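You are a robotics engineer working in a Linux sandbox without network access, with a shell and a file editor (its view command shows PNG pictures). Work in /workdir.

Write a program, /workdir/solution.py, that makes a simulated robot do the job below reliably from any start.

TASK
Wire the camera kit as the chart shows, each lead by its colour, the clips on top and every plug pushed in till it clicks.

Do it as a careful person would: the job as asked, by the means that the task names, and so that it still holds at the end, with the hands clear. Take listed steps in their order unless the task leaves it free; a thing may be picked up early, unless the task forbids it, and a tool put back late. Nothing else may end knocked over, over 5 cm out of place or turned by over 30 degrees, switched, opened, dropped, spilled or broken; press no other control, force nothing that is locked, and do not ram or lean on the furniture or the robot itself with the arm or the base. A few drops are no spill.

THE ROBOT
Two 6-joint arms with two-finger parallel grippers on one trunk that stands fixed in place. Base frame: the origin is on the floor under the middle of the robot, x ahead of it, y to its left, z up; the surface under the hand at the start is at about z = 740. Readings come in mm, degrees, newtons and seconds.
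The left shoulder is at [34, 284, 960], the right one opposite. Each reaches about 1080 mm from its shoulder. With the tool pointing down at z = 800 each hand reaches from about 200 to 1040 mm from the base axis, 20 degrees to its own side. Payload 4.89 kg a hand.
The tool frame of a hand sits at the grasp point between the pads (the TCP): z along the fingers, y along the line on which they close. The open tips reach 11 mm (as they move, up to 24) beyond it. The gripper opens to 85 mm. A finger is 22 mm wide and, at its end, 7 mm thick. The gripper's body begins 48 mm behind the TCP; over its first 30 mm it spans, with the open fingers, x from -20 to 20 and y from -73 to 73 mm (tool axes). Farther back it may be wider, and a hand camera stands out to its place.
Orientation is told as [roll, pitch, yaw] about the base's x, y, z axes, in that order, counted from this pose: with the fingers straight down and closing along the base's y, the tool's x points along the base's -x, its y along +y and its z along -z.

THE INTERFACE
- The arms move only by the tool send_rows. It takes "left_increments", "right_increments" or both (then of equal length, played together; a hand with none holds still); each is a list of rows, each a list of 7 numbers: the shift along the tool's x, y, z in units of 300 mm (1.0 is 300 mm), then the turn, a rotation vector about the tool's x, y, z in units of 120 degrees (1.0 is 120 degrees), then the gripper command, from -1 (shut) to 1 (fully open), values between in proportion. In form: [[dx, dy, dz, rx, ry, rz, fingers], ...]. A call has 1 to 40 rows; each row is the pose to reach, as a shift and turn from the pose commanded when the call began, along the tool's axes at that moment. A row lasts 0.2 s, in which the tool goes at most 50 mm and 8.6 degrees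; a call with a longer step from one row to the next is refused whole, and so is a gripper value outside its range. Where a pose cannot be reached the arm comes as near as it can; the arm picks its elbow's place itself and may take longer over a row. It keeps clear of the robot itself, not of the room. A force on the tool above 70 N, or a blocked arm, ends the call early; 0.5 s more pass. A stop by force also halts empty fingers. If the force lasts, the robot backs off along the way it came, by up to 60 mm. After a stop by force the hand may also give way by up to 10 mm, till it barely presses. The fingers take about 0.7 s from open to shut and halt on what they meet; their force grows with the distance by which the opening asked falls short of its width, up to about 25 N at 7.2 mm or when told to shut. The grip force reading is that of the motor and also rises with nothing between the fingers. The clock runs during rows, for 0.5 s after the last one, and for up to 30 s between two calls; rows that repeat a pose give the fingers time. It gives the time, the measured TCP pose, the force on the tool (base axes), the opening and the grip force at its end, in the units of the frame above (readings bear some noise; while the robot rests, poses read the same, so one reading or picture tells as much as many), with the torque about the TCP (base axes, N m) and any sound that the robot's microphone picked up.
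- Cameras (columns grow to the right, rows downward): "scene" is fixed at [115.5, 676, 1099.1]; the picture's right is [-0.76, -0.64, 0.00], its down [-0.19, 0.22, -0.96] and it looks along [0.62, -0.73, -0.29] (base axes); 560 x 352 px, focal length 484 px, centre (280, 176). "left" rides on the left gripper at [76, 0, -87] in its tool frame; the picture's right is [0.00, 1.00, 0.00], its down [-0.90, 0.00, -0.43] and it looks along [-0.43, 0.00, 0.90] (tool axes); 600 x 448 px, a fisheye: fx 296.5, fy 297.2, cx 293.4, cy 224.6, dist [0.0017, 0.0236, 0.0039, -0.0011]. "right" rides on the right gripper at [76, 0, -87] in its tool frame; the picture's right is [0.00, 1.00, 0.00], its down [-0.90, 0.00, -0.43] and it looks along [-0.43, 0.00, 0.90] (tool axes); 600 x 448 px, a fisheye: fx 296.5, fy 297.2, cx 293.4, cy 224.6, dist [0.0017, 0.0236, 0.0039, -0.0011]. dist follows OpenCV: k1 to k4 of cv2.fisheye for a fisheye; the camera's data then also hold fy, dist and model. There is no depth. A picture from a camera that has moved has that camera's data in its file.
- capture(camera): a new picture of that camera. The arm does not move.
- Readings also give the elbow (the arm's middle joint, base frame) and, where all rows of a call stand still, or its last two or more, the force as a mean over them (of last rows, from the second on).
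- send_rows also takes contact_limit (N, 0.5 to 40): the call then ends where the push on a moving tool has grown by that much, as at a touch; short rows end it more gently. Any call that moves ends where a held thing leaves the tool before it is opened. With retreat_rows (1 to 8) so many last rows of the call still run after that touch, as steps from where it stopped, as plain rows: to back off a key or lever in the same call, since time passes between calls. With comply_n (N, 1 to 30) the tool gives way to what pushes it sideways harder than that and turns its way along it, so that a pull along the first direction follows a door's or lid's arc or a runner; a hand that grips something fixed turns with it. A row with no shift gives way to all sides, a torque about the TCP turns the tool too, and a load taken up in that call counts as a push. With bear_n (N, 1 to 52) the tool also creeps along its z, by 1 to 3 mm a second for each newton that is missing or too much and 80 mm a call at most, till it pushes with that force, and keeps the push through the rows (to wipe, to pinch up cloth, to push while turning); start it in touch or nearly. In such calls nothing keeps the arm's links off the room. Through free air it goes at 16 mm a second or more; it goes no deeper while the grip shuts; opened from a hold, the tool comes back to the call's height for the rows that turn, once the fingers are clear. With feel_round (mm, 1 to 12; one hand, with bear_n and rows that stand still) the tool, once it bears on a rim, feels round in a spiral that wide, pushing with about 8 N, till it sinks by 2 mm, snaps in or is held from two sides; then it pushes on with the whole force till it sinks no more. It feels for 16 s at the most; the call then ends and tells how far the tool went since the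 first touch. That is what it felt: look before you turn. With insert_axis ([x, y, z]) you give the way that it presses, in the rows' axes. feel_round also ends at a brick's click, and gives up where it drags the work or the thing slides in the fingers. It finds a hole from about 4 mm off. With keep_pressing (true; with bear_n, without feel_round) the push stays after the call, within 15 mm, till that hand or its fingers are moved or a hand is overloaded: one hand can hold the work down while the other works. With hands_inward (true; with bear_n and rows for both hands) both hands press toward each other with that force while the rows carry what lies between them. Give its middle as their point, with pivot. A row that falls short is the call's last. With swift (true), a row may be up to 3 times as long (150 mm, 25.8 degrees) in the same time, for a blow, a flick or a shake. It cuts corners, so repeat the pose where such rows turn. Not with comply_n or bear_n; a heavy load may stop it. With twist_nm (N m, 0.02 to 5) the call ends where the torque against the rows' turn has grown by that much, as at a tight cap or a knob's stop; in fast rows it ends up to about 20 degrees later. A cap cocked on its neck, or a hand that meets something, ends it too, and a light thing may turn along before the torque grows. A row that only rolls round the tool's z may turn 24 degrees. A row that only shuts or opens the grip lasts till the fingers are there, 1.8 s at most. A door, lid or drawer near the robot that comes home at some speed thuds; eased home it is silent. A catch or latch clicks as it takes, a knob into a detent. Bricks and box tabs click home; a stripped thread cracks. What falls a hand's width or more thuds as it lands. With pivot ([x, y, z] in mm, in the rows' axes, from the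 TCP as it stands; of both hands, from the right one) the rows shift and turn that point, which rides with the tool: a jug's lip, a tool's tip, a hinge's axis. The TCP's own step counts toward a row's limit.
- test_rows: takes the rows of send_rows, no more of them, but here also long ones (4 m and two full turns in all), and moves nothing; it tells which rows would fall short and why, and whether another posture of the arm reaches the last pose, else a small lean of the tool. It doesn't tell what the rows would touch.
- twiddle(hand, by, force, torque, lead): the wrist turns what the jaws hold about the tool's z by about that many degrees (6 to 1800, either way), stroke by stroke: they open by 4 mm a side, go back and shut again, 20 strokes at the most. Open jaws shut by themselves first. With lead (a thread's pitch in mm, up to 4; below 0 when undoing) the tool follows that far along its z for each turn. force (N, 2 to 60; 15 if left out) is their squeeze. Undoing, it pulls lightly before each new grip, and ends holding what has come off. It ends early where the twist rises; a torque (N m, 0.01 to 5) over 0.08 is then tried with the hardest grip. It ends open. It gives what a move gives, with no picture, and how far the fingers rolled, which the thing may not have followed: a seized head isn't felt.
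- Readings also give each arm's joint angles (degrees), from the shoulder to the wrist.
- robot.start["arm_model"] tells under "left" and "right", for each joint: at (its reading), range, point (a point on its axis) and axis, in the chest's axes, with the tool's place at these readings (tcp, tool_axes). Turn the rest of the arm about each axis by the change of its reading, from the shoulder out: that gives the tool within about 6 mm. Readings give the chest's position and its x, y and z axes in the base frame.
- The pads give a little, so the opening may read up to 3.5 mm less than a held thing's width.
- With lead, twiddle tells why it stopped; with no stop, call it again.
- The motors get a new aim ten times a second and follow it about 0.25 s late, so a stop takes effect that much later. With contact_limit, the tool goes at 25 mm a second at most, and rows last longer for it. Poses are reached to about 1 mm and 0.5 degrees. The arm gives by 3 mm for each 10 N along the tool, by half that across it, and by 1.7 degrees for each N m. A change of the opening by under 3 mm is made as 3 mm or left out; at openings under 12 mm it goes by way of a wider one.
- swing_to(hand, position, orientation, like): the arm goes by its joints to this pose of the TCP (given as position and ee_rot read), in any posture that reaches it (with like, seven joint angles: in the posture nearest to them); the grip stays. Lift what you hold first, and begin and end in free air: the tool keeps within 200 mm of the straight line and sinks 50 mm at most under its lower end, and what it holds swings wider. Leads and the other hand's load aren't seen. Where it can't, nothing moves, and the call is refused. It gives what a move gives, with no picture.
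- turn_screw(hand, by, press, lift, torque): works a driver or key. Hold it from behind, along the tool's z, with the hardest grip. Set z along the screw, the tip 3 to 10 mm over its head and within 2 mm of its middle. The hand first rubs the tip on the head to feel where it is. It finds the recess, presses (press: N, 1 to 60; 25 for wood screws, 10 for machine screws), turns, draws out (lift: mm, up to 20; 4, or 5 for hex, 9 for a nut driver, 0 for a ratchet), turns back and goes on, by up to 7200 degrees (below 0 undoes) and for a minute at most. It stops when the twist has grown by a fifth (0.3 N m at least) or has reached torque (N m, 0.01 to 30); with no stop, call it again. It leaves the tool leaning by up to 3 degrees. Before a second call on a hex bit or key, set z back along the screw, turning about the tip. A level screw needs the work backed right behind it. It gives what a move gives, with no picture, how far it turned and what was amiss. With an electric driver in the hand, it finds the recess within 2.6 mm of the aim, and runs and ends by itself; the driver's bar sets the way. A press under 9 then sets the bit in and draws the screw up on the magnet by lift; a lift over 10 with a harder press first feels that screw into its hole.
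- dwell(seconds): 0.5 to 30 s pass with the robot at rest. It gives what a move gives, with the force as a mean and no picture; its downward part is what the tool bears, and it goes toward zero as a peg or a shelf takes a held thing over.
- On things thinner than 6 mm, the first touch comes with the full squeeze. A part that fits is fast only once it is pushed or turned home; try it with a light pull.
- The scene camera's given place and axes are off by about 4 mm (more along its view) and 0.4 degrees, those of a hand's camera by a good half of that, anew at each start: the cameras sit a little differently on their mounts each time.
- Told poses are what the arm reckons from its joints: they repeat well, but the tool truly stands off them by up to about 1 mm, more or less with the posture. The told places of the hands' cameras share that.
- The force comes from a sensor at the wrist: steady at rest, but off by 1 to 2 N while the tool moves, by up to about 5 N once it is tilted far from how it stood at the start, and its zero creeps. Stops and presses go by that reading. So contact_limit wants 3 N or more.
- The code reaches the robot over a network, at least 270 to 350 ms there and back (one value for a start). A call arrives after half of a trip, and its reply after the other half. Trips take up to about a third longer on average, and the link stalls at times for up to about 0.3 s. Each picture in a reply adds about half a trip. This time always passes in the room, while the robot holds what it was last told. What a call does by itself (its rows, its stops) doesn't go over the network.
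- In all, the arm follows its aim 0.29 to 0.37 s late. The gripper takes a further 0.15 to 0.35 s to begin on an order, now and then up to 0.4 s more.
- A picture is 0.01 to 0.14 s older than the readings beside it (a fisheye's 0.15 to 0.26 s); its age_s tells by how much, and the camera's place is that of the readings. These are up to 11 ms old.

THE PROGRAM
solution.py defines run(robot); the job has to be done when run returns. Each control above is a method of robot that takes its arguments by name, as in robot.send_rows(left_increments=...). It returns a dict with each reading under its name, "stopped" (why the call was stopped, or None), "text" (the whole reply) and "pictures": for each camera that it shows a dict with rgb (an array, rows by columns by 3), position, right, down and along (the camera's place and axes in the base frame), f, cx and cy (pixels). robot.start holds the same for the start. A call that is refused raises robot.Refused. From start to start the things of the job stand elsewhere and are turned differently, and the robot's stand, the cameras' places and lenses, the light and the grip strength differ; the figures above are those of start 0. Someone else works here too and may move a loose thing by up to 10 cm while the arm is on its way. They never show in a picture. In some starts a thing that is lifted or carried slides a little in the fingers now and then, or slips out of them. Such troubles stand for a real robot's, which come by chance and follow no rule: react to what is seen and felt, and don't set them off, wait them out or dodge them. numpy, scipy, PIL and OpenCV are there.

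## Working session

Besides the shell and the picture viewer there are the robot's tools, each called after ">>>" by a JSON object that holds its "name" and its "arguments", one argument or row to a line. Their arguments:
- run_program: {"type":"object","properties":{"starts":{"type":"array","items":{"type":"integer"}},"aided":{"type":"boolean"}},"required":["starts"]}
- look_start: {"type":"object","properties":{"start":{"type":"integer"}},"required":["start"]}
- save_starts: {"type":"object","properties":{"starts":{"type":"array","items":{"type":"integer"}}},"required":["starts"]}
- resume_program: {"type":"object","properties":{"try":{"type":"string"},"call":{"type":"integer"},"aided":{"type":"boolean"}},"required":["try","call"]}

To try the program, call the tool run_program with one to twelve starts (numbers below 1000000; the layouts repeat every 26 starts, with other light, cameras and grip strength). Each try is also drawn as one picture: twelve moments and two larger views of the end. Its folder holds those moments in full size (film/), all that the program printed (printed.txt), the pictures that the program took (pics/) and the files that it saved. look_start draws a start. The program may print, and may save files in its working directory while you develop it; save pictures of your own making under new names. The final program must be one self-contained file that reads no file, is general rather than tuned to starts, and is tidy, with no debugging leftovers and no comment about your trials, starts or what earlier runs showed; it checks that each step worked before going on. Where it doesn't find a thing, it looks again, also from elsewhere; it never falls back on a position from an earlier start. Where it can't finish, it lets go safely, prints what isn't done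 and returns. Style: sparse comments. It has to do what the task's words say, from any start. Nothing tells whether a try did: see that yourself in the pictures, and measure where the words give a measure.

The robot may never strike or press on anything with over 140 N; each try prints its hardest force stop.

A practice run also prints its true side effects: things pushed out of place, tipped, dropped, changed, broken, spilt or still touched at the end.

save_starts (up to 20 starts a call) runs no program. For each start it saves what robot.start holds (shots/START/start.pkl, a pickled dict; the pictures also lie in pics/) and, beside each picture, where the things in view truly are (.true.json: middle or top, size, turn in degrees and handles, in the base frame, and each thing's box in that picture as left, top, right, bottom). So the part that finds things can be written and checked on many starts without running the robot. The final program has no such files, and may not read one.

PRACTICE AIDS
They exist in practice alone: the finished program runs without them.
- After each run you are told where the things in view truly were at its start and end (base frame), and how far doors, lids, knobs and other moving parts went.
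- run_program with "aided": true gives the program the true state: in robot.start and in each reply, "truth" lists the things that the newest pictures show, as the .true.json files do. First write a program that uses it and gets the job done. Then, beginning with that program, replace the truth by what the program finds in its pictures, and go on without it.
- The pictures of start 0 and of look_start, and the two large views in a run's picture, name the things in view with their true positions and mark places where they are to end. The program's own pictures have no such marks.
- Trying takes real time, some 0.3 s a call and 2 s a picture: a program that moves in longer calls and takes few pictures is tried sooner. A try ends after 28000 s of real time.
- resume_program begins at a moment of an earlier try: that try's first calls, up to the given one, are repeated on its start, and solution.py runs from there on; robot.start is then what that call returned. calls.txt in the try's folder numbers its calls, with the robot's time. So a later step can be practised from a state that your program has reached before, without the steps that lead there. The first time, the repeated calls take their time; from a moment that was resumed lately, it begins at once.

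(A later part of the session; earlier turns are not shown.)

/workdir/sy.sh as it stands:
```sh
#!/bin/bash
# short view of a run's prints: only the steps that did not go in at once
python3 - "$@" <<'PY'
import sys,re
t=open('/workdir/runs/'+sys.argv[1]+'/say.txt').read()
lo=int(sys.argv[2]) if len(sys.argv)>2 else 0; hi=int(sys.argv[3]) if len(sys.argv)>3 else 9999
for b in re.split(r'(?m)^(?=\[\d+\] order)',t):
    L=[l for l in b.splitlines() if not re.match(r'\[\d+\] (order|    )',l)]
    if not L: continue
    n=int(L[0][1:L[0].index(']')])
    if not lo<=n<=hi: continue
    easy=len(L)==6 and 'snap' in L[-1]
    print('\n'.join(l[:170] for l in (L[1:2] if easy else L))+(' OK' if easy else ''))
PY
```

```bash
cd /workdir && ./sy.sh 027_start76 | grep -v "OK$" | cut -c1-150 | head -50; ./sy.sh 027_start81 | grep -v "OK$\|press" | cut -c1-150; ./sy.sh 027_start79 | grep -v "OK$\|press" | cut -c1-150; grep -h "press" runs/027*/say.txt | awk '{$1="";print}' | grep "DC IN\|SUPPLY" | sort | head -30
```

```text
[61] green 0 [([-140.0, 51.0], 48, 0.87)]
[63]   close TILL [-139.3   49.8] 48 0.89 [ 0. 97.] ('left', 0, True, -5.0)
[66]   take 4.8 13.9
[68]   nose moved [-12.8  -0.2   1.2] dip 0.2 match 0.61 socket [ 1.1 -1.6  0. ] 0.74 green True 13.9
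[70]   nose moved [-12.7  -0.2   1.2] dip 0.3 match 0.6 socket [ 1.1 -1.3  0. ] 0.74 green True 13.9
[72]   in 0 1.1 3.3 [-0.5 -0.3 -0.7] []
[75]   in 0 3.4 3.2 [ 4.5 -2.2 -1.9] []
[78]   in 0 -1.3 -1.9 [-0.1 -0.3  0.2] []
[81]   in 0 5.6 -3.2 [-1.1 -0.3 -0.4] []
[84]   in 0 -3.6 -3.0 [0.  0.2 0.3] []
[87]   in 2.5 1.1 -3.2 [-1.  -0.2 -0.6] []
[90]   in -2.5 1.1 3.8 [ 1.1 -0.2 -0.5] []
[91]   home 0 [12.1 -1.  -1.2] [-0.9  3.5 -2.1] ['snap']
[117] yellow 0 [([-43.0, 113.0], 12, 0.83)]
[119]   close port 2 [-42.9 112.8] 12 0.83 [0. 0.] None
[119]   pull plan yellow [-77. 106.] 10 [-19. -58.] back 35 turn -12 raised False clutter 0 cost 2.0 170
[121]   cable [-77. 106.] 10 1.0 0
[125]   take -0.4 4.1
[133] yellow 1 [([-59.0, 44.0], -14, 0.81)]
[135]   close port 2 [-56.9  45.4] -8 0.82 [0. 0.] ('left', 0, False, -5.0)
[139]   take -0.8 13.9
[141]   nose moved [-2.5 -0.1  1.5] dip 6.5 match 0.79 socket [-2.8  0.   0. ] 0.84 yellow True 13.9
[143]   in 0 1.1 6.3 [-3.9  0.6 -0.7] []
[144]   home 0 [12.5 -0.5 -1.5] [-24.9   3.8   0.2] []
[146]   home -3.5 [16.8 -0.6 -1.4] [-12.1   1.4  -1.8] ['snap']
[203] black 0 [([-155.0, -334.0], 21, 0.84)]
[205]   close DC IN [-153.8 -334.1] 21 0.89 [0. 0.] ('right', 0, False, -5.0)
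[209]   take 0.0 12.8
[211]   nose moved [ 1.   0.1 -0.6] dip -1.2 match 0.81 socket [-0.4 -0.7  0. ] 1.0 black False 12.8
[213]   in 0 1.1 3.7 [ 1.7 -0.4 -1.2] []
[214]   home 0 [ 9.9 -0.1 -0.5] [ 0.7 -1.1 -1.4] ['snap']
[222] press SUPPLY 12.8 [-23.1   0.1   2.5] True []
[230] press RECORDER 13.9 [-24.6   0.    2.8] True []
[238] press DC IN 12.8 [-23.6   0.2   3. ] True []
[246] press UPLINK 13.9 [-24.8   0.3   2.7] True []
[254] press port 1 13.9 [-24.3   0.1   2.2] True []
[263] press port 4 13.9 [-24.1  -0.4   2.2] True []
[271] press port 2 13.9 [-24.8  -0.6   2.4] True []
[279] press TILL 13.9 [-25.   -0.2   2.5] True []
[287] press YARD 13.9 [-25.   -0.2   1.9] True []
[295] press DOOR 13.9 [-24.8  -0.1   2.5] True []
[299] real 1202 in calls 1149 pictures 40 106
[78] black 0 [([-180.0, -354.0], -19, 0.89), ([-139.0, -232.0], -26, 0.89)]
[80]   close DC IN [-137.7 -230.6] -27 0.92 [0. 0.] ('right', 0, False, -5.0)
[84]   take -0.5 12.8
[86]   nose moved [ 0.6  0.1 -0.2] dip -0.4 match 0.77 socket [-1.2  0.8  0. ] 1.0 black False 12.8
[88]   in 0 1.1 0.7 [ 0.3  0.8 -0.4] []
[91]   in 0 3.4 0.4 [ 0.2  2.1 -5.9] []
[94]   in 0 -1.3 2.3 [0.3 1.  2.5] []
[95]   home 0 [10.3  0.7 -0.3] [-0.9 -0.8  4.3] ['snap']
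[133] blue 0 [([-63.0, -93.0], -14, 0.72)]
[135]   close UPLINK [-50.8 -99.4] -17 0.88 [  0. 146.] None
[135]   pull plan blue [-192.  -88.] 31 [-30. -18.] back 110.0 turn 0 raised False clutter 24 cost 4.26 91
[137]   cable [-192.  -89.] 31 0.98 10
[141]   take -0.4 3.6
[183] yellow 0 [([-164.0, 299.0], 73, 0.86)]
[185]   close YARD [-163.7  297.5] 72 0.84 [0. 0.] ('left', 0, False, -5.0)
[189]   take -0.5 14.0
[191]   nose moved [-2.2 -0.1  0.3] dip 0.6 match 0.78 socket [-2.3  0.3  0. ] 1.0 yellow True 14.0
[193]   in 0 1.1 7.5 [-3.6  0.6 -1.8] []
[194]   home 0 [14.4 -0.  -0.5] [-19.4   0.8   2.2] ['snap']
[280] real 1213 in calls 1170 pictures 37 108
[9] red 0 [([-139.0, 89.0], 14, 0.88), ([-113.0, -42.0], 11, 0.88)]
[11]   close port 1 [-110.8  -40.4] 11 0.89 [0. 0.] ('left', 0, False, -5.0)
[15]   take -0.1 14.0
[17]   nose moved [-0.   0.1 -0.6] dip -1.1 match 0.82 socket [-1.   2.4  0. ] 0.92 red True 14.0
[19]   nose moved [ 0.   0.  -0.6] dip -1.1 match 0.82 socket [-1.   2.5  0. ] 0.89 red True 14.0
[21]   in 0 1.1 6.5 [-4.7  0.8 -1.7] []
[22]   home 0 [13.3 -0.1  0.2] [-24.9   2.3   3.2] ['snap']
[66] green 0 [([-44.0, -16.0], -48, 0.82)]
[68]   close TILL [-44.4 -14.3] -47 0.84 [ 0. 49.] None
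[68]   no pull
[70] green 3 [([-44.0, -14.0], -47, 0.84)]
[72]   close TILL [-44.4 -14.3] -47 0.84 [ 0. 49.] None
[72]   no pull
[74] green 6 [([-44.0, -14.0], -47, 0.84)]
[76]   close TILL [-44.4 -14.3] -47 0.84 [ 0. 49.] None
[76]   pull plan green [-169.   68.] 5 [-30.   0.] back 120.0 turn 0 raised False clutter 80 cost 9.93 91
[78]   cable [-170.   69.] 5 0.97 71
[82]   take 4.1 4.0
[124] blue 0 [([-140.0, -341.0], -36, 0.81)]
[126]   close RECORDER [-139.7 -339.7] -38 0.87 [0. 0.] ('left', 0, False, -5.0)
[130]   take 0.0 14.0
[132]   nose moved [-0.5 -0.  -0.6] dip -1.2 match 0.8 socket [-0.5  2.5  0. ] 0.91 blue True 14.0
[134]   nose moved [-0.5 -0.1 -0.5] dip -1.1 match 0.81 socket [0.1 2.6 0. ] 0.89 blue True 14.0
[136]   in 0 1.1 6.8 [-4.5 -0.3 -0.7] []
[137]   home 0 [13.4 -0.3  0.3] [-23.9   4.3   3.3] ['snap']
[160] black 0 [([-181.0, -225.0], 34, 0.75)]
[162]   close DC IN [-178.6 -222.7] 33 0.82 [ 70. 163.] None
[162]   pull plan black [-166. -214.] 33 [116.  52.] back -15 turn -33 raised False clutter 0 cost 0.78 117
[166]   take 10.6 0.0
[166]   no hold 10.6 0.0
[171] black 1 [([-181.0, -225.0], 49, 0.78)]
[173]   close DC IN [-178.  -222.7] 49 0.89 [ 22. 107.] None
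[173]   pull plan black [-201. -249.] 50 [18. 44.] back 35 turn -49 raised False clutter 0 cost 1.47 135
[175]   cable [-201. -249.] 50 0.95 0
[179]   take -0.4 3.6
[207] yellow 0 [([-62.0, 157.0], -10, 0.85), ([-41.0, 283.0], -14, 0.72)]
[209]   close port 2 [-60.  159.7] -10 0.85 [0. 0.] ('left', 0, False, -5.0)
[213]   take -0.1 14.0
[215]   nose moved [-1.6  0.2 -0.5] dip -1.3 match 0.79 socket [-0.8  2.6  0. ] 0.9 yellow True 14.0
[217]   nose moved [-1.6 -0.  -0.4] dip -1.2 match 0.78 socket [-1.1  2.5  0. ] 0.94 yellow True 14.0
[219]   in 0 1.1 7.0 [-4.3 -0.5 -1.3] []
[220]   home 0 [13.8  0.   0.3] [-21.9   0.6   2.7] ['snap']
[228] yellow 0 [([-35.0, 284.0], 22, 0.69)]
[230]   close YARD [-35.3 283. ] 23 0.69 [  0. 137.] None
[230]   pull plan yellow [-67. 268.] 30 [-27. -28.] back 35 turn -23 raised False clutter 15 cost 1.79 135
[232]   cable [-67. 268.] 30 1.0 15
[236]   take 0.2 4.0
[244] yellow 1 [([-37.0, 253.0], 13, 0.83)]
[246]   close YARD [-36.6 253.6] 11 0.79 [0. 0.] ('left', 0, False, -5.0)
[250]   take -0.2 14.0
[252]   nose moved [-2.4 -0.  -0.2] dip -0.8 match 0.69 socket [-2.3  2.5  0. ] 1.0 yellow True 14.0
[254]   in 0 1.1 5.5 [-6.1  0.3 -0.2] []
[255]   home 0 [14.5  0.  -0.3] [-20.8   1.3   1.8] ['snap']
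[341] real 1388 in calls 1303 pictures 56 145
 press DC IN 0.0 [-20.2 0.2 7.6] True []
 press DC IN 12.7 [-17.6 0.2 0.9] True []
 press DC IN 12.7 [-24.3 -0.1 1.4] True []
 press DC IN 12.8 [-19.9 0.3 2. ] True []
 press DC IN 12.8 [-21.6 0.3 3.3] True []
 press DC IN 12.8 [-22.7 0.4 3. ] True []
 press DC IN 12.8 [-23.6 0.2 3. ] True []
 press DC IN 12.8 [-24.8 -0.6 2.2] True []
 press DC IN 12.8 [-24.9 0.6 2.3] True []
 press DC IN 12.9 [-18.4 0.1 1.3] True []
 press DC IN 12.9 [-24.8 0.4 2.3] True []
 press DC IN 13.0 [-23.6 0.3 1.9] True []
 press SUPPLY 0.0 [-9.3 -0.4 8.3] True []
 press SUPPLY 12.7 [-21.4 0.3 2.9] True []
 press SUPPLY 12.7 [-24.7 0.2 2. ] True []
 press SUPPLY 12.8 [-17.8 0.8 3.5] True []
 press SUPPLY 12.8 [-19.8 0.5 0.7] True []
 press SUPPLY 12.8 [-21.6 0.1 3.8] True []
 press SUPPLY 12.8 [-23.1 0.1 2.5] True []
 press SUPPLY 12.8 [-24.8 0.2 2.2] True []
 press SUPPLY 12.8 [-24.9 0.4 2.2] True []
 press SUPPLY 12.9 [-20.1 0.3 3.4] True []
 press SUPPLY 12.9 [-24.4 -0.2 3.1] True []
 press SUPPLY 13.0 [-24.3 0.2 2.7] True []
```

```bash
cd /workdir && ls && wc -l src/*.py && cat src/g_job.py
```

```text
__pycache__
base.py
build.sh
cal.py
crop.py
dbg.py
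ds.py
ds2.py
ed.py
endv.py
ev.py
ev2.py
ev3.py
ev4.py
geo.py
inhand.py
lg.py
lib.py
mkresume.py
mont.py
old
pics
rp.py
rs.py
runs
seq.py
shots
show.py
sm.py
solution.py
src
start0
sy.sh
t1.py
t10.py
t11.py
t12.py
t13.py
t14.py
t15.py
t16.py
t17.py
t18.py
t19.py
t2.py
t20.py
t21.py
t22.py
t23.py
t24.py
t25.py
t3.py
t4.py
t5.py
t6.py
t7.py
t8.py
t9.py
tbl.py
top.py
v
   90 src/a_head.py
  119 src/b_cam.py
  121 src/c_kit.py
  200 src/d_plug.py
  114 src/e_surface.py
  181 src/f_hand.py
  609 src/g_job.py
   38 src/z_log.py
 1472 total
@dataclass
class Hold:
    """A way to take a plug or a cable; raised keeps the fingertips above cables that lie beside it."""
    hand: Hand
    spot: np.ndarray
    yaw: float
    lean: float
    width: float = 0.0
    raised: bool = False
    clutter: float = 0.0

    def stop(self):
        return at_height(self.spot, standing(self.lean)), self.yaw, self.lean


def unwound(plug, socket):
    """The plug's yaw, counted so that turning it to its socket doesn't wind the cable."""
    outward = 50 if socket == CHART[plug.colour][0] else -50
    return outward + wrap(plug.yaw - outward)


class Job:
    def __init__(self, robot):
        self.robot = robot
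        self.sounds = []
        self.hands = [Hand(robot, side, self.sounds) for side in ("left", "right")]
        self.hand = self.lead = self.kit = self.surface = None
        # For each socket that is done, the hand that did it and where that hand found it.
        self.plugged = {}
        self.loose = {colour: [] for colour in CHART}
        self.setbacks = dict.fromkeys(CHART, 0)
        self.misses, self.snags = [], {colour: [] for colour in CHART}
        self.chance = np.random.default_rng(0)

    def open_sockets(self, colour):
        return [name for name in CHART[colour] if name not in self.plugged]

    def seated(self, colour):
        return [Plug(colour, self.kit.socket(name, 28), self.kit.yaw) for name in CHART[colour] if name in self.plugged]

    def other_ends(self, plug):
        return [end for end in self.loose[plug.colour] + self.seated(plug.colour) if apart(end.at, plug.at) > 25]

    def heard(self, sound, since=0):
        return any(sound in text for text in self.sounds[since:])

    def clicked(self, since):
        return self.heard("snap", since) or self.heard("click", since)

    # Getting about

    def park(self, hand):
        rest = np.array([500.0, 520.0 * hand.sign, TABLE + 290])
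        if np.linalg.norm(hand.aim[0] - rest) > 20:
            hand.travel(rest, 0, 0)

    def use(self, hand):
        for other in self.hands:
            if other is not hand:
                self.park(other)
        self.hand = hand

    def effort(self, hand, *stops):
        """How awkward some stops are for a hand; infinite where it doesn't reach."""
        stretch = max(hand.stretch(*stop) for stop in stops)
        return 3 * stretch + 0.4 * (hand is not self.hand) if stretch < 1 else np.inf

    def collides(self, place, yaw, lean, plugged):
        points = self.kit.local(place + (GRIPPER_POINTS - PINCH) @ orientation(yaw, lean).T)[:, None]
        stiff_ends = [([-58, SOCKETS[name] - 2, 15], [-42, SOCKETS[name] + 2, SOCKET_HEIGHT + 2]) for name in plugged]
        boxes = np.array([*self.kit.solids(plugged), *stiff_ends])
        return bool(np.any(np.all((points > boxes[:, 0] - 1.5) & (points < boxes[:, 1] + 1.5), axis=2)))

    # Looking

    def survey(self):
        for x, y, height, lean in ((645, 40, 275, -22), (605, -60, 305, -30), (620, 140, 245, -12)):
            move_together(self.robot, {hand: [(at_height([x, y + 230 * hand.sign], height), 0, lean)] for hand in self.hands})
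            views = [hand.look() for hand in self.hands]
            self.kit = find_kit(views)
            if self.kit:
                self.surface = Surface(self.kit)
                move_together(self.robot, {hand: [(self.kit.place([-250, 190 * hand.sign - 70, 285]), self.kit.yaw, 0)] for hand in self.hands})
                for view in views + [hand.look() for hand in self.hands]:
                    self.note(view)
                return True
        return False

    def note(self, view):
        """Brings the surface and the loose plugs up to date with a view."""
        def in_plain_sight(plug):
            around = plug.at + lattice([-25, 0, 25], [-25, 0, 25], [0])[:, :, 0]
            return view.sample(view.free, around).min() > 0.9 and apart(plug.at, view.origin) < 0.9 * (view.origin[2] - TABLE)

        view.classify(self.kit.hidden(self.plugged))
        self.surface.update(view, self.plugged)
        for colour in CHART:
            wanted = len(self.open_sockets(colour))
            found = find_plugs(view, colour, self.kit) if wanted else []
            earlier = [plug for plug in self.loose[colour] if not in_plain_sight(plug)]
            kept = []
            for plug in sorted(found + earlier, key=lambda p: p.range / 1500 - p.score - 0.25 * p.fresh):
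                if all(apart(plug.at, other.at) > 25 or (plug in found) == (other in found) for other in kept):
                    kept.append(plug)
            self.loose[colour] = kept[:wanted]

    def disturbed(self, colour):
        self.surface.moved(colour)
        for plugs in self.loose.values():
            for plug in plugs:
                plug.fresh = False

    def look_over(self, ahead, left):
        """A wide view round a place given in the kit's axes."""
        stop = self.kit.place([ahead, left, 285]), self.kit.yaw, 0
        self.use(min(self.hands, key=lambda hand: self.effort(hand, stop)))
        self.hand.travel(*stop)
        self.note(self.hand.look())

    def hover(self, hold):
        """A close view from above a hold."""
        self.use(hold.hand)
        self.hand.travel(at_height(hold.spot + 10 * heading(hold.yaw)[0], HOVER), hold.yaw, hold.lean)
        self.note(self.hand.look())

    def viewpoint(self, spot, yaw):
        """A hold to look at a spot from, along a heading if a hand reaches that."""
        holds = [Hold(hand, spot, angle, LEANS[0]) for angle in (yaw, wrap(yaw, 180), self.kit.yaw) for hand in self.hands]
        return min(holds, key=lambda hold: min(self.effort(hold.hand, hold.stop()), 9 + hold.hand.stretch(*hold.stop())) + 0.5 * (hold.yaw != yaw))

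    def trace(self, end):
        return self.surface.trace(end.colour, end.at - 20 * heading(end.yaw)[0], end.yaw + 180)

    def in_the_way(self, plug):
        """The other leads, and the far part of the plug's own."""
        return self.surface.obstacles(all_but(plug.colour), [self.trace(end)[0][:55] for end in self.other_ends(plug)])

    def locate(self, colour):
        """A lead's loose plugs as they lie now; one that isn't seen is put, with no score, where the cable ends."""
        def seen():
            return [plug for plug in self.loose[colour] if plug.fresh]

        wanted = len(self.open_sockets(colour))
        hints = [end.at for end in self.loose[colour] + self.seated(colour)] or [self.kit.socket(name, 120) for name in CHART[colour]]
        x, y, _ = self.kit.local(np.mean(hints, 0))
        for ahead, left in ((np.clip(x - 60, -300, -180), y), (-150, y + 170), (-150, y - 170), (-290, 200), (-290, -330)):
            self.look_over(ahead, np.clip(left, -500, 380))
            known = seen() + self.seated(colour)
            if len(known) == 1:
                spots, yaws = self.trace(known[0])
                guess = Plug(colour, spots[-1] + 20 * heading(yaws[-1])[0], wrap(yaws[-1]))
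                if len(spots) > 55 and self.kit.on_worktop(guess.at):
                    self.hover(self.viewpoint(guess.at, self.kit.yaw))
                    return (seen() + [guess])[:wanted]
            if len(known) == 2:
                return seen()
        return (seen() + [guess])[:wanted] if len(known) == 1 else []

    def close_look(self, plug, socket):
        """The plug as seen from right above it; None if it is no longer there."""
        for _ in range(3):
            self.hover(self.hold_on(plug, socket) or self.viewpoint(plug.at, unwound(plug, socket)))
            near = [p for p in self.loose[plug.colour] if p.fresh and p.range < 300 and apart(p.at, plug.at) < 60]
            if not near:
                return None
            last, plug = plug, min(near, key=lambda p: apart(p.at, plug.at))
            if apart(plug.at, last.at) < 20 and abs(wrap(plug.yaw - last.yaw)) < 30:
                break
        return plug

    # Choosing

    def paired(self, plugs):
        """A lead's loose plugs in the order of its sockets, so that the cable needn't cross itself."""
        if len(plugs) < 2:
            return plugs
        turns = [np.diff(self.trace(plug)[1]).sum() if plug.score else 0 for plug in plugs]
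        agreed = min(turns) < -90 and max(turns) > 90
        leftward = turns[0] if agreed else self.kit.local(plugs[0].at)[1] - self.kit.local(plugs[1].at)[1]
        return plugs if leftward >= 0 else plugs[::-1]

    def hook(self, colour, plugs, other):
        """How badly a lead will be hooked through another one's loop, if that is laid over it first."""
        loop = self.kit.loop(other)
        outline = np.vstack([loop, *(self.kit.socket(name) for name in CHART[other][::-1])])[:, :2].astype(np.float32)
        left, right = (SOCKETS[name] for name in CHART[other])
        in_the_end = {name: float(right < SOCKETS[name] < left) for name in CHART[colour]}
        inside = in_the_end | {name: ramp(cv2.pointPolygonTest(outline, plug.at[:2].tolist(), True), -20, 20)
                               for name, plug in zip(self.open_sockets(colour), plugs)}
        under, needed = (np.diff(list(ends.values()))[0] for ends in (inside, in_the_end))
        gap = apart(loop, self.kit.loop(colour)[:, None]).min()
        return abs(under - np.clip(under, min(0, needed), max(0, needed))) * (1.2 + gap / 70)

    def next_lead(self):
        """The first of the order in which the leads get least in each other's way."""
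        left = [colour for colour in CHART if self.open_sockets(colour)]
        loose = {colour: self.paired(self.loose[colour]) for colour in left}
        traces = {colour: [self.trace(plug)[0] for plug in self.loose[colour]] for colour in CHART}
        if_later, if_earlier = {}, {}
        for other in CHART:
            loop, obstacles = self.kit.loop(other), self.surface.obstacles([other])
            for colour in set(left) - {other}:
                plugs = loose[colour]
                clutter = [self.surface.clutter(obstacles, p.at, p.yaw, 14, 28) for p in plugs]
                if_later[other, colour] = sum(0.6 if barred > 12 else 0.25 * (cables > 15) for barred, cables in clutter)
                if_later[other, colour] += 1.5 * self.surface.covers(traces[other], traces[colour])
                gaps = np.array([apart(loop, p.at).min() for p in plugs])
                hemmed_in = np.array([self.kit.local(p.at)[0] > -90 for p in plugs])
                if_earlier[other, colour] = np.sum(0.5 * ramp(gaps, 45, 18) * (1 + hemmed_in) + 0.15 * ramp(gaps, 120, 20))
                if_earlier[other, colour] += self.hook(colour, plugs, other)

        def trouble(order):
            total = 0.25 * max(0, self.setbacks[order[0]] - 2) - 1.5 * bool(self.seated(order[0])) - 0.5 * (order[0] == self.lead)
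            for i, colour in enumerate(order):
                total += (1 - 0.03 * i) * sum((if_earlier if other in order[:i] else if_later)[other, colour] for other in all_but(colour))
            return total

        print("order", min(permutations(left), key=trouble), {k[0][:3] + ">" + k[1][:3]: round(float(v), 1) for k, v in if_later.items() if v > 0}, "E", {k[0][:3] + ">" + k[1][:3]: round(float(v), 1) for k, v in if_earlier.items() if v > 0.7})  # dbg
        return min(permutations(left), key=trouble)[0]

    def next_end(self, colour, plugs):
        """The plug to do first, and its socket."""
        plugs, sockets = self.paired(plugs), self.open_sockets(colour)
        if len(plugs) < 2:
            return plugs[0], sockets[0]

        def trouble(first):
            """How hard a plug is to take, and how much the other one is crossed or dragged if it goes first."""
            socket, other = self.kit.socket(sockets[first], 36), plugs[1 - first].at
            beside = (self.kit.local(socket)[1] - self.kit.local(other)[1]) * (1 - 2 * first)
            hold = self.hold_on(plugs[first], sockets[first])
            upset = 0.03 * max(0, 70 - beside) + 0.007 * max(0, apart(socket, other) - 250)
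            print("   ", sockets[first], self.kit.local(plugs[first].at)[:2].round(), round(plugs[first].yaw), round(plugs[first].score, 2), hold and bool(hold.raised), "upset", round(upset, 2))  # dbg
            return (0.5 * hold.raised if hold else 1.5) + upset + self.chance.uniform(0, 0.3 * self.setbacks[colour])

        first = min((0, 1), key=trouble)
        return plugs[first], sockets[first]

    def tolerance(self, colour):
        """The clutter put up with at a hold; it grows while a lead makes no headway."""
        return 12 + 10 * max(0, self.setbacks[colour] - 3)

    def hold_on(self, plug, socket):
        """The best hold to take a plug to its socket with; None if it can't be taken as it lies."""
        if not plug.score or any(apart(plug.at, missed) < 8 for missed in self.misses):
            return None
        shape, yaw = shape_of(plug.colour), unwound(plug, socket)
        obstacles = self.in_the_way(plug)
        options = [(np.inf, None)]
        for back in (0, 3, 6):
            spot, width = plug.at - back * heading(yaw)[0], 2 * shape.half_width
            barred, cables = self.surface.clutter(obstacles, spot, yaw, width, shape.tip + back, plug.range < 300)
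            for hand, lean in product(self.hands, LEANS):
                hold = Hold(hand, spot, yaw, lean, width, cables > 10)
                if barred < self.tolerance(plug.colour) and not self.collides(*hold.stop(), self.plugged):
                    effort = self.effort(hand, hold.stop(), (self.kit.socket(socket, 12 + back), self.kit.yaw, lean))
                    options.append((barred / 10 + min(cables, 20) / 15 + back / 8 - lean / 8 + effort, hold))
        return min(options, key=lambda option: option[0])[1]

    def place_costs(self, plug, socket, yaw):
        """Places round a plug, and how badly it would lie at each with that yaw."""
        places = plug.at + lattice(*[np.arange(-240, 241, 6)] * 2, [0]).reshape(-1, 3)
        places = places[self.kit.on_worktop(places, 25) & (self.kit.local(places)[:, 0] < -58)]
        crowd = self.surface.crowd(self.in_the_way(plug))
        cost = sum(1.5 * self.surface.sample(crowd, places + ahead * heading(yaw)[0]) for ahead in (-10, 15))
        cost += apart(places, self.kit.socket(socket, 60)) / 150 + 2 * ramp(apart(places, plug.at), 30, 15)
        return places, cost + sum(2 * ramp(apart(places, end.at), 90, 35) for end in self.other_ends(plug))
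< truncated lines 339-393 >
... return replace(hold, hand=hand, yaw=yaw, lean=lean), -np.clip(2 * back, 0, 45) * heading(hold.yaw)[0], goal, turn
        return None

    # Handling

    def take(self, hold, highest):
        """Sets the fingertips down at a hold and shuts them if they get low enough; whether they hold a thing of the right width."""
        hand, (low, yaw, lean) = self.hand, hold.stop()
        hand.opening = opening_for(hold.width)
        hand.move((at_height(low, HOVER - 25), yaw, lean), (low + 20 * UP, yaw, lean), step=28)
        touched = not hand.move((low + (CABLE + 0.6 if hold.raised else -5) * UP, yaw, lean), step=4, contact_limit=5)
        height = hand.position[2] - low[2]
        if height < highest:
            if touched:
                hand.move((low + (height + 0.8 * (height < 5)) * UP, yaw, lean))
            hand.grip(0.0)
            print("  take", round(height, 1), hand.width)  # dbg
            if hold.width - 2.5 < hand.width < hold.width + 1.3:
                self.misses.clear()
                return True
        print("  no hold", round(height, 1), hand.width)  # dbg
        self.misses.append(hold.spot)
        hand.let_go(NARROW)
        return False

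    def set_down(self):
        """Lowers what is held to the table, and lets go."""
        hand = self.hand
        hand.point = PINCH
        place, yaw, lean = hand.aim
        if hand.width > 2:
            hand.move((at_height(place, standing(lean) + 0.5), yaw, lean), step=4, contact_limit=4)
        hand.let_go(NARROW + 4)

    def carry(self, goal, yaw, lean):
        """Takes what is held over the other leads to a goal, lower if its cable is held down; False if it snags or is lost."""
        hand, width, origin = self.hand, self.hand.width, self.hand.aim[0]
        for rise in sorted({np.clip(0.6 * apart(origin, goal) - 48, 0, 90), 0}, reverse=True):
            place, first_yaw, _ = hand.aim
            start, end = self.kit.local(place), self.kit.local(goal)
            leave, arrive = (np.array([min(point[0], -45), point[1], 48]) for point in (start, end))
            arch = [(leave + share * (arrive - leave) + rise * UP, first_yaw + share * (yaw - first_yaw)) for share in (0.1, 0.85)]
            path = [([start[0], start[1], 48], first_yaw), (leave, first_yaw), *arch, (arrive, yaw), (end, yaw)]
            stops = [(self.kit.place(point), angle, lean) for point, angle in path]
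            if rise and max(hand.stretch(*stop) for stop in stops[2:4]) > 0.99:
                continue
            arrived = hand.move(*stops, step=25, contact_limit=np.clip(self.setbacks[self.lead], 6.0, 10.0))
            if hand.width < width - 2.5:
                return False
            if arrived:
                return True
            print("  snag", round(rise), hand.force, self.kit.local(hand.position).round())  # dbg
        hand.back_toward(origin, 30)
        return False

    def shift(self, plug, socket):
        """Brings a plug to lie where it can be taken, by a hold on it or on its cable."""
        plan = self.plan_shift(plug, socket)
        if not plan:
            print("  no pull")  # dbg
            self.setbacks[plug.colour] += 2
            return
        hold, slide, goal, turn = plan
        if hold.width == CABLE or hold.hand is not self.hand:
            self.hover(hold)
        if hold.width == CABLE:
            hold.spot, hold.yaw, sure = self.surface.cable_at(plug.colour, hold.spot, hold.yaw)
            clutter = self.surface.clutter(self.surface.obstacles(all_but(plug.colour)), hold.spot, hold.yaw, CABLE).sum()
            print("  cable", self.kit.local(hold.spot)[:2].round(), round(hold.yaw), round(sure, 2), round(clutter))  # dbg
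            if sure < 0.5 or clutter > hold.clutter + 1.5 * self.tolerance(plug.colour):
                self.misses.append(hold.spot)
                return
        if not self.take(hold, 14):
            return
        self.disturbed(plug.colour)
        start, yaw, lean = self.hand.aim
        if self.hand.move((start + 5 * UP, yaw, lean), (start + slide + 10 * UP, yaw, lean), step=10, contact_limit=5):
            self.carry(at_height(goal, 25), yaw + turn, lean)
        else:
            print("  pull stopped", self.hand.force)  # dbg
            self.snags[plug.colour].append(start)
            self.hand.back_toward(start, 10)
        plug.at = plug.at + (self.hand.aim[0] - start) * [1, 1, 0]
        self.set_down()

    def ease(self):
        """Takes the push off a plug."""
        ahead = heading(self.kit.yaw)[0]
        if self.hand.force @ ahead < -4:
            self.hand.shift(0.16 * (self.hand.force @ ahead) * ahead)

    def push_in(self, shape, mouth, lean):
        """Feels the held plug's nose into the mouth and pushes it home; True at the click."""
        hand, yaw, since = self.hand, self.kit.yaw, len(self.sounds)
        ahead, left = heading(yaw)

        def depth():
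            return (hand.position - mouth) @ ahead

        for attempt, (sideways, upward) in enumerate(((0, 1.1), (0, 3.4), (0, -1.3), (0, 5.6), (0, -3.6), (2.5, 1.1), (-2.5, 1.1))):
            aim = target = mouth + sideways * left + upward * UP
            for before in (10, 5) if attempt else (6,):
                hand.move((aim - before * ahead, yaw, lean), step=10)
                error = hand.aim[0] - hand.position
                aim = target + error - (error @ ahead) * ahead
            hand.move((aim - 3 * ahead, yaw, lean), (aim + 8 * ahead, yaw, lean), step=2, contact_limit=10)
            print("  in", sideways, upward, round(depth(), 1), hand.force, self.sounds[since:])  # dbg
            if depth() < 0.27 * (shape.tip - shape.front):
                continue
            for tilt in (0, -3.5, 3.5, -6):
                if tilt:
                    hand.move((aim + (depth() - 0.5) * ahead, yaw, lean + tilt))
                hand.move((aim + 21 * ahead, yaw, lean + tilt), step=2, contact_limit=24)
                print("  home", tilt, self.kit.local(hand.position - mouth + self.kit.origin).round(1), hand.force, self.sounds[since:])  # dbg
                if self.clicked(since):
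                    self.ease()
                    return True
                if depth() < 6 or hand.width < 10:
                    break
            if depth() >= 6:
                break
        hand.shift(-(depth() + 20) * ahead, step=4)
        return False

    def line_up(self, colour, socket, origin, axes):
        """Finds the held plug and the socket in a picture: the mouth and the lean that levels the plug, or None if they don't fit.

        origin and axes tell how the plug is expected to sit in the tool frame.
        """
        hand, kit, shape = self.hand, self.kit, shape_of(colour)
        ahead, left = heading(kit.yaw)
        mouth, lean = kit.socket(socket), hand.aim[2]
        for _ in range(3):
            view = hand.look()
            view.classify(kit.hidden(self.plugged))
            seen, seen_axes, dip, match = fit_held(view, shape, view.tcp + view.tool @ origin, axes @ view.tool.T)
            nose = seen + shape.tip * seen_axes[0]
            mouth, contrast = find_socket(view, kit, socket, mouth)
            print("  nose moved", (view.tool.T @ (nose - view.tcp) - hand.point).round(1), "dip", round(dip, 1), "match", round(match, 2), "socket", (mouth - kit.socket(socket)).round(1), round(contrast, 2), colour_held(view, seen, seen_axes), shape.keyed and clip_on_top(view, seen, seen_axes), hand.width)  # dbg
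            if match < 0.5 or contrast < 0.4 or colour_held(view, seen, seen_axes) != colour:
                return None
            if shape.keyed and (hand.width < 2 * shape.half_width - 0.5 or not clip_on_top(view, seen, seen_axes)):
                return None
            # A finger may hide the edge of a mouth that lies to one side.
            if abs((mouth - nose) @ left) < 1.2 + 2 * (contrast > 0.93):
                break
            hand.move((mouth - 20 * ahead, kit.yaw, lean))
        hand.point = view.tool.T @ (nose - view.tcp)
        level = lean - dip * ramp(abs(dip), 0.5, 2)
        home = mouth + (shape.tip - shape.front) * ahead + orientation(kit.yaw, level) @ (PINCH - hand.point), kit.yaw, level
        return (mouth, level) if -9 < dip < 16 and hand.stretch(*home) < 1.01 and not self.collides(*home, []) else None

    def take_aside(self, colour, socket):
        """Takes the held plug from its socket to a free place."""
        self.hand.point = PINCH
        place, yaw, lean = self.hand.aim
        places, cost = self.place_costs(Plug(colour, place, yaw), socket, yaw)
        self.carry(at_height(places[np.argmin(cost + 20 * (self.kit.local(places)[:, 0] > -75))], 25), yaw, lean)

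    def connect(self, plug, socket, hold):
        """Takes a plug and plugs it in; one that doesn't go in is laid down again."""
        colour, shape, hand = plug.colour, shape_of(plug.colour), hold.hand
        if hand is not self.hand:
            self.hover(hold)
        taken = self.take(hold, 0.55 * hold.width)
        self.disturbed(colour)
        if not taken:
            return False
        self.loose[colour] = [other for other in self.loose[colour] if apart(other.at, plug.at) > 10]
        tcp, tool = hand.measured
        origin, axes = tool.T @ (at_height(plug.at, shape.half_height) - tcp) * [1, 0, 1], orientation(0, hold.lean)
        hand.point = origin + shape.tip * axes[0]
        if self.carry(self.kit.socket(socket, 20), self.kit.yaw, hold.lean):
            aim = self.line_up(colour, socket, origin, axes)
            if aim and self.push_in(shape, *aim):
                self.plugged[socket] = hand, aim[0]
                self.snags[colour].clear()
                hand.let_go(NARROW)
                return True
            self.take_aside(colour, socket)
        else:  # dbg
            print("  carry failed", hand.force, hand.width, hand.reply["stopped"])  # dbg
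        self.set_down()
        self.loose[colour].append(Plug(colour, at_height(hand.aim[0], shape.half_height), hand.aim[1]))
        return False

    def step(self, colour):
        """Plugs in one end of a lead, or else brings a plug to lie better; whether a plug went in."""
        plugs = self.locate(colour)
        print(colour, self.setbacks[colour], [(self.kit.local(p.at)[:2].round().tolist(), round(p.yaw), round(float(p.score), 2)) for p in plugs])  # dbg
        if not plugs:
            return False
        glimpsed, socket = self.next_end(colour, plugs)
        plug = self.close_look(glimpsed, socket) if glimpsed.score else glimpsed
        if plug is None:
            print("  gone")  # dbg
            if self.setbacks[colour] % 2:
                self.shift(Plug(colour, glimpsed.at, glimpsed.yaw), socket)
            return False
        for name in self.open_sockets(colour):
            if self.kit.encloses(name, plug):
                print("  is in", name)  # dbg
                self.plugged[name] = self.hand, self.kit.socket(name)
                self.loose[colour].remove(plug)
                self.press(name)
                return name in self.plugged
        hold = self.hold_on(plug, socket)
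        print("  close", socket, self.kit.local(plug.at)[:2].round(1), round(plug.yaw), round(plug.score, 2), self.surface.clutter(self.in_the_way(plug), plug.at, plug.yaw, 14, 28, True).round(), hold and (hold.hand.side, round(apart(hold.spot, plug.at)), bool(hold.raised), hold.lean))  # dbg
        if hold:
            return self.connect(plug, socket, hold)
        self.shift(plug, socket)
        return False

    # Checking

    def sees_plug(self, socket):
        """Whether the hand, right above a socket, sees the lead's boot there."""
        view = self.hand.look()
        view.classify(self.kit.hidden(self.plugged))
        colour = next(colour for colour, sockets in CHART.items() if socket in sockets)
        boot = self.plugged[socket][1] + lattice(np.arange(-42, -27, 2), np.arange(-6, 7)) @ np.array(heading(self.kit.yaw))
        print("  sees", view.sample(view.unmasked[colour], boot + 3 * UP).max(1).mean())  # dbg
        return view.sample(view.unmasked[colour], boot + 3 * UP).max(1).mean() > 0.75

    def press(self, socket):
        """Takes a seated plug once more and pushes it home; the socket counts as open again if there is none."""
        (hand, mouth), yaw = self.plugged[socket], self.kit.yaw
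        ahead, left = heading(yaw)
        lean = min(LEANS, key=lambda lean: self.effort(hand, (mouth - 15 * ahead, yaw, lean)) - lean)
        self.use(hand)
        hand.travel(at_height(mouth - 25 * ahead, HOVER - 25), yaw, lean)
        hand.opening = NARROW if any(0 < abs(SOCKETS[socket] - other) < 32 for other in SOCKETS.values()) else 32.0
        for before, sideways in ((25, 0), (19, 3), (19, -3)):
            place = mouth - before * ahead + 2.5 * UP
            hand.move((place + sideways * left + 20 * UP, yaw, lean), step=12)
            hand.move((place + sideways * left, yaw, lean), step=4, contact_limit=4)
            if hand.position[2] < place[2] + 4:
                if sideways:
                    hand.shift(-sideways * left)
                hand.grip(0.0)
                there = hand.width > 11
                if there:
                    hand.shift(16 * ahead, step=2, contact_limit=22)
                    self.ease()
                break
        else:
            hand.move((mouth - 25 * ahead + 30 * UP, yaw, lean), step=12)
            there = self.sees_plug(socket)
        print("press", socket, hand.width, self.kit.local(hand.position - mouth + self.kit.origin).round(1), there, self.sounds)  # dbg
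        hand.let_go(NARROW)
        if not there:
            del self.plugged[socket]

    def check(self):
        """Pushes every plug home again, since a tug on a lead draws its plugs out without a sound."""
        self.sounds.clear()
        for socket in sorted(self.plugged, key=lambda name: (self.plugged[name][0] is not self.hand, SOCKETS[name])):
            self.press(socket)

    def work(self):
        for _ in range(60):
            if len(self.plugged) < len(SOCKETS) and not self.heard("pop"):
                self.lead = self.next_lead()
                done = self.step(self.lead)
                self.setbacks[self.lead] = 0 if done else self.setbacks[self.lead] + 1
            else:
                self.check()
                if len(self.plugged) == len(SOCKETS) and not self.heard("pop"):
                    return

    def finish(self):
        if self.hand and self.hand.opening == 0:
            self.set_down()
        for hand in self.hands:
            self.park(hand)


def run(robot):
    job = Job(robot)
    try:
        if job.survey():
            job.work()
    except robot.Refused as refusal:
        print("a move was refused:", refusal)
    job.finish()
    missing = [name for name in SOCKETS if name not in job.plugged]
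    if missing:
        print("not done: no plug in", ", ".join(missing))
```

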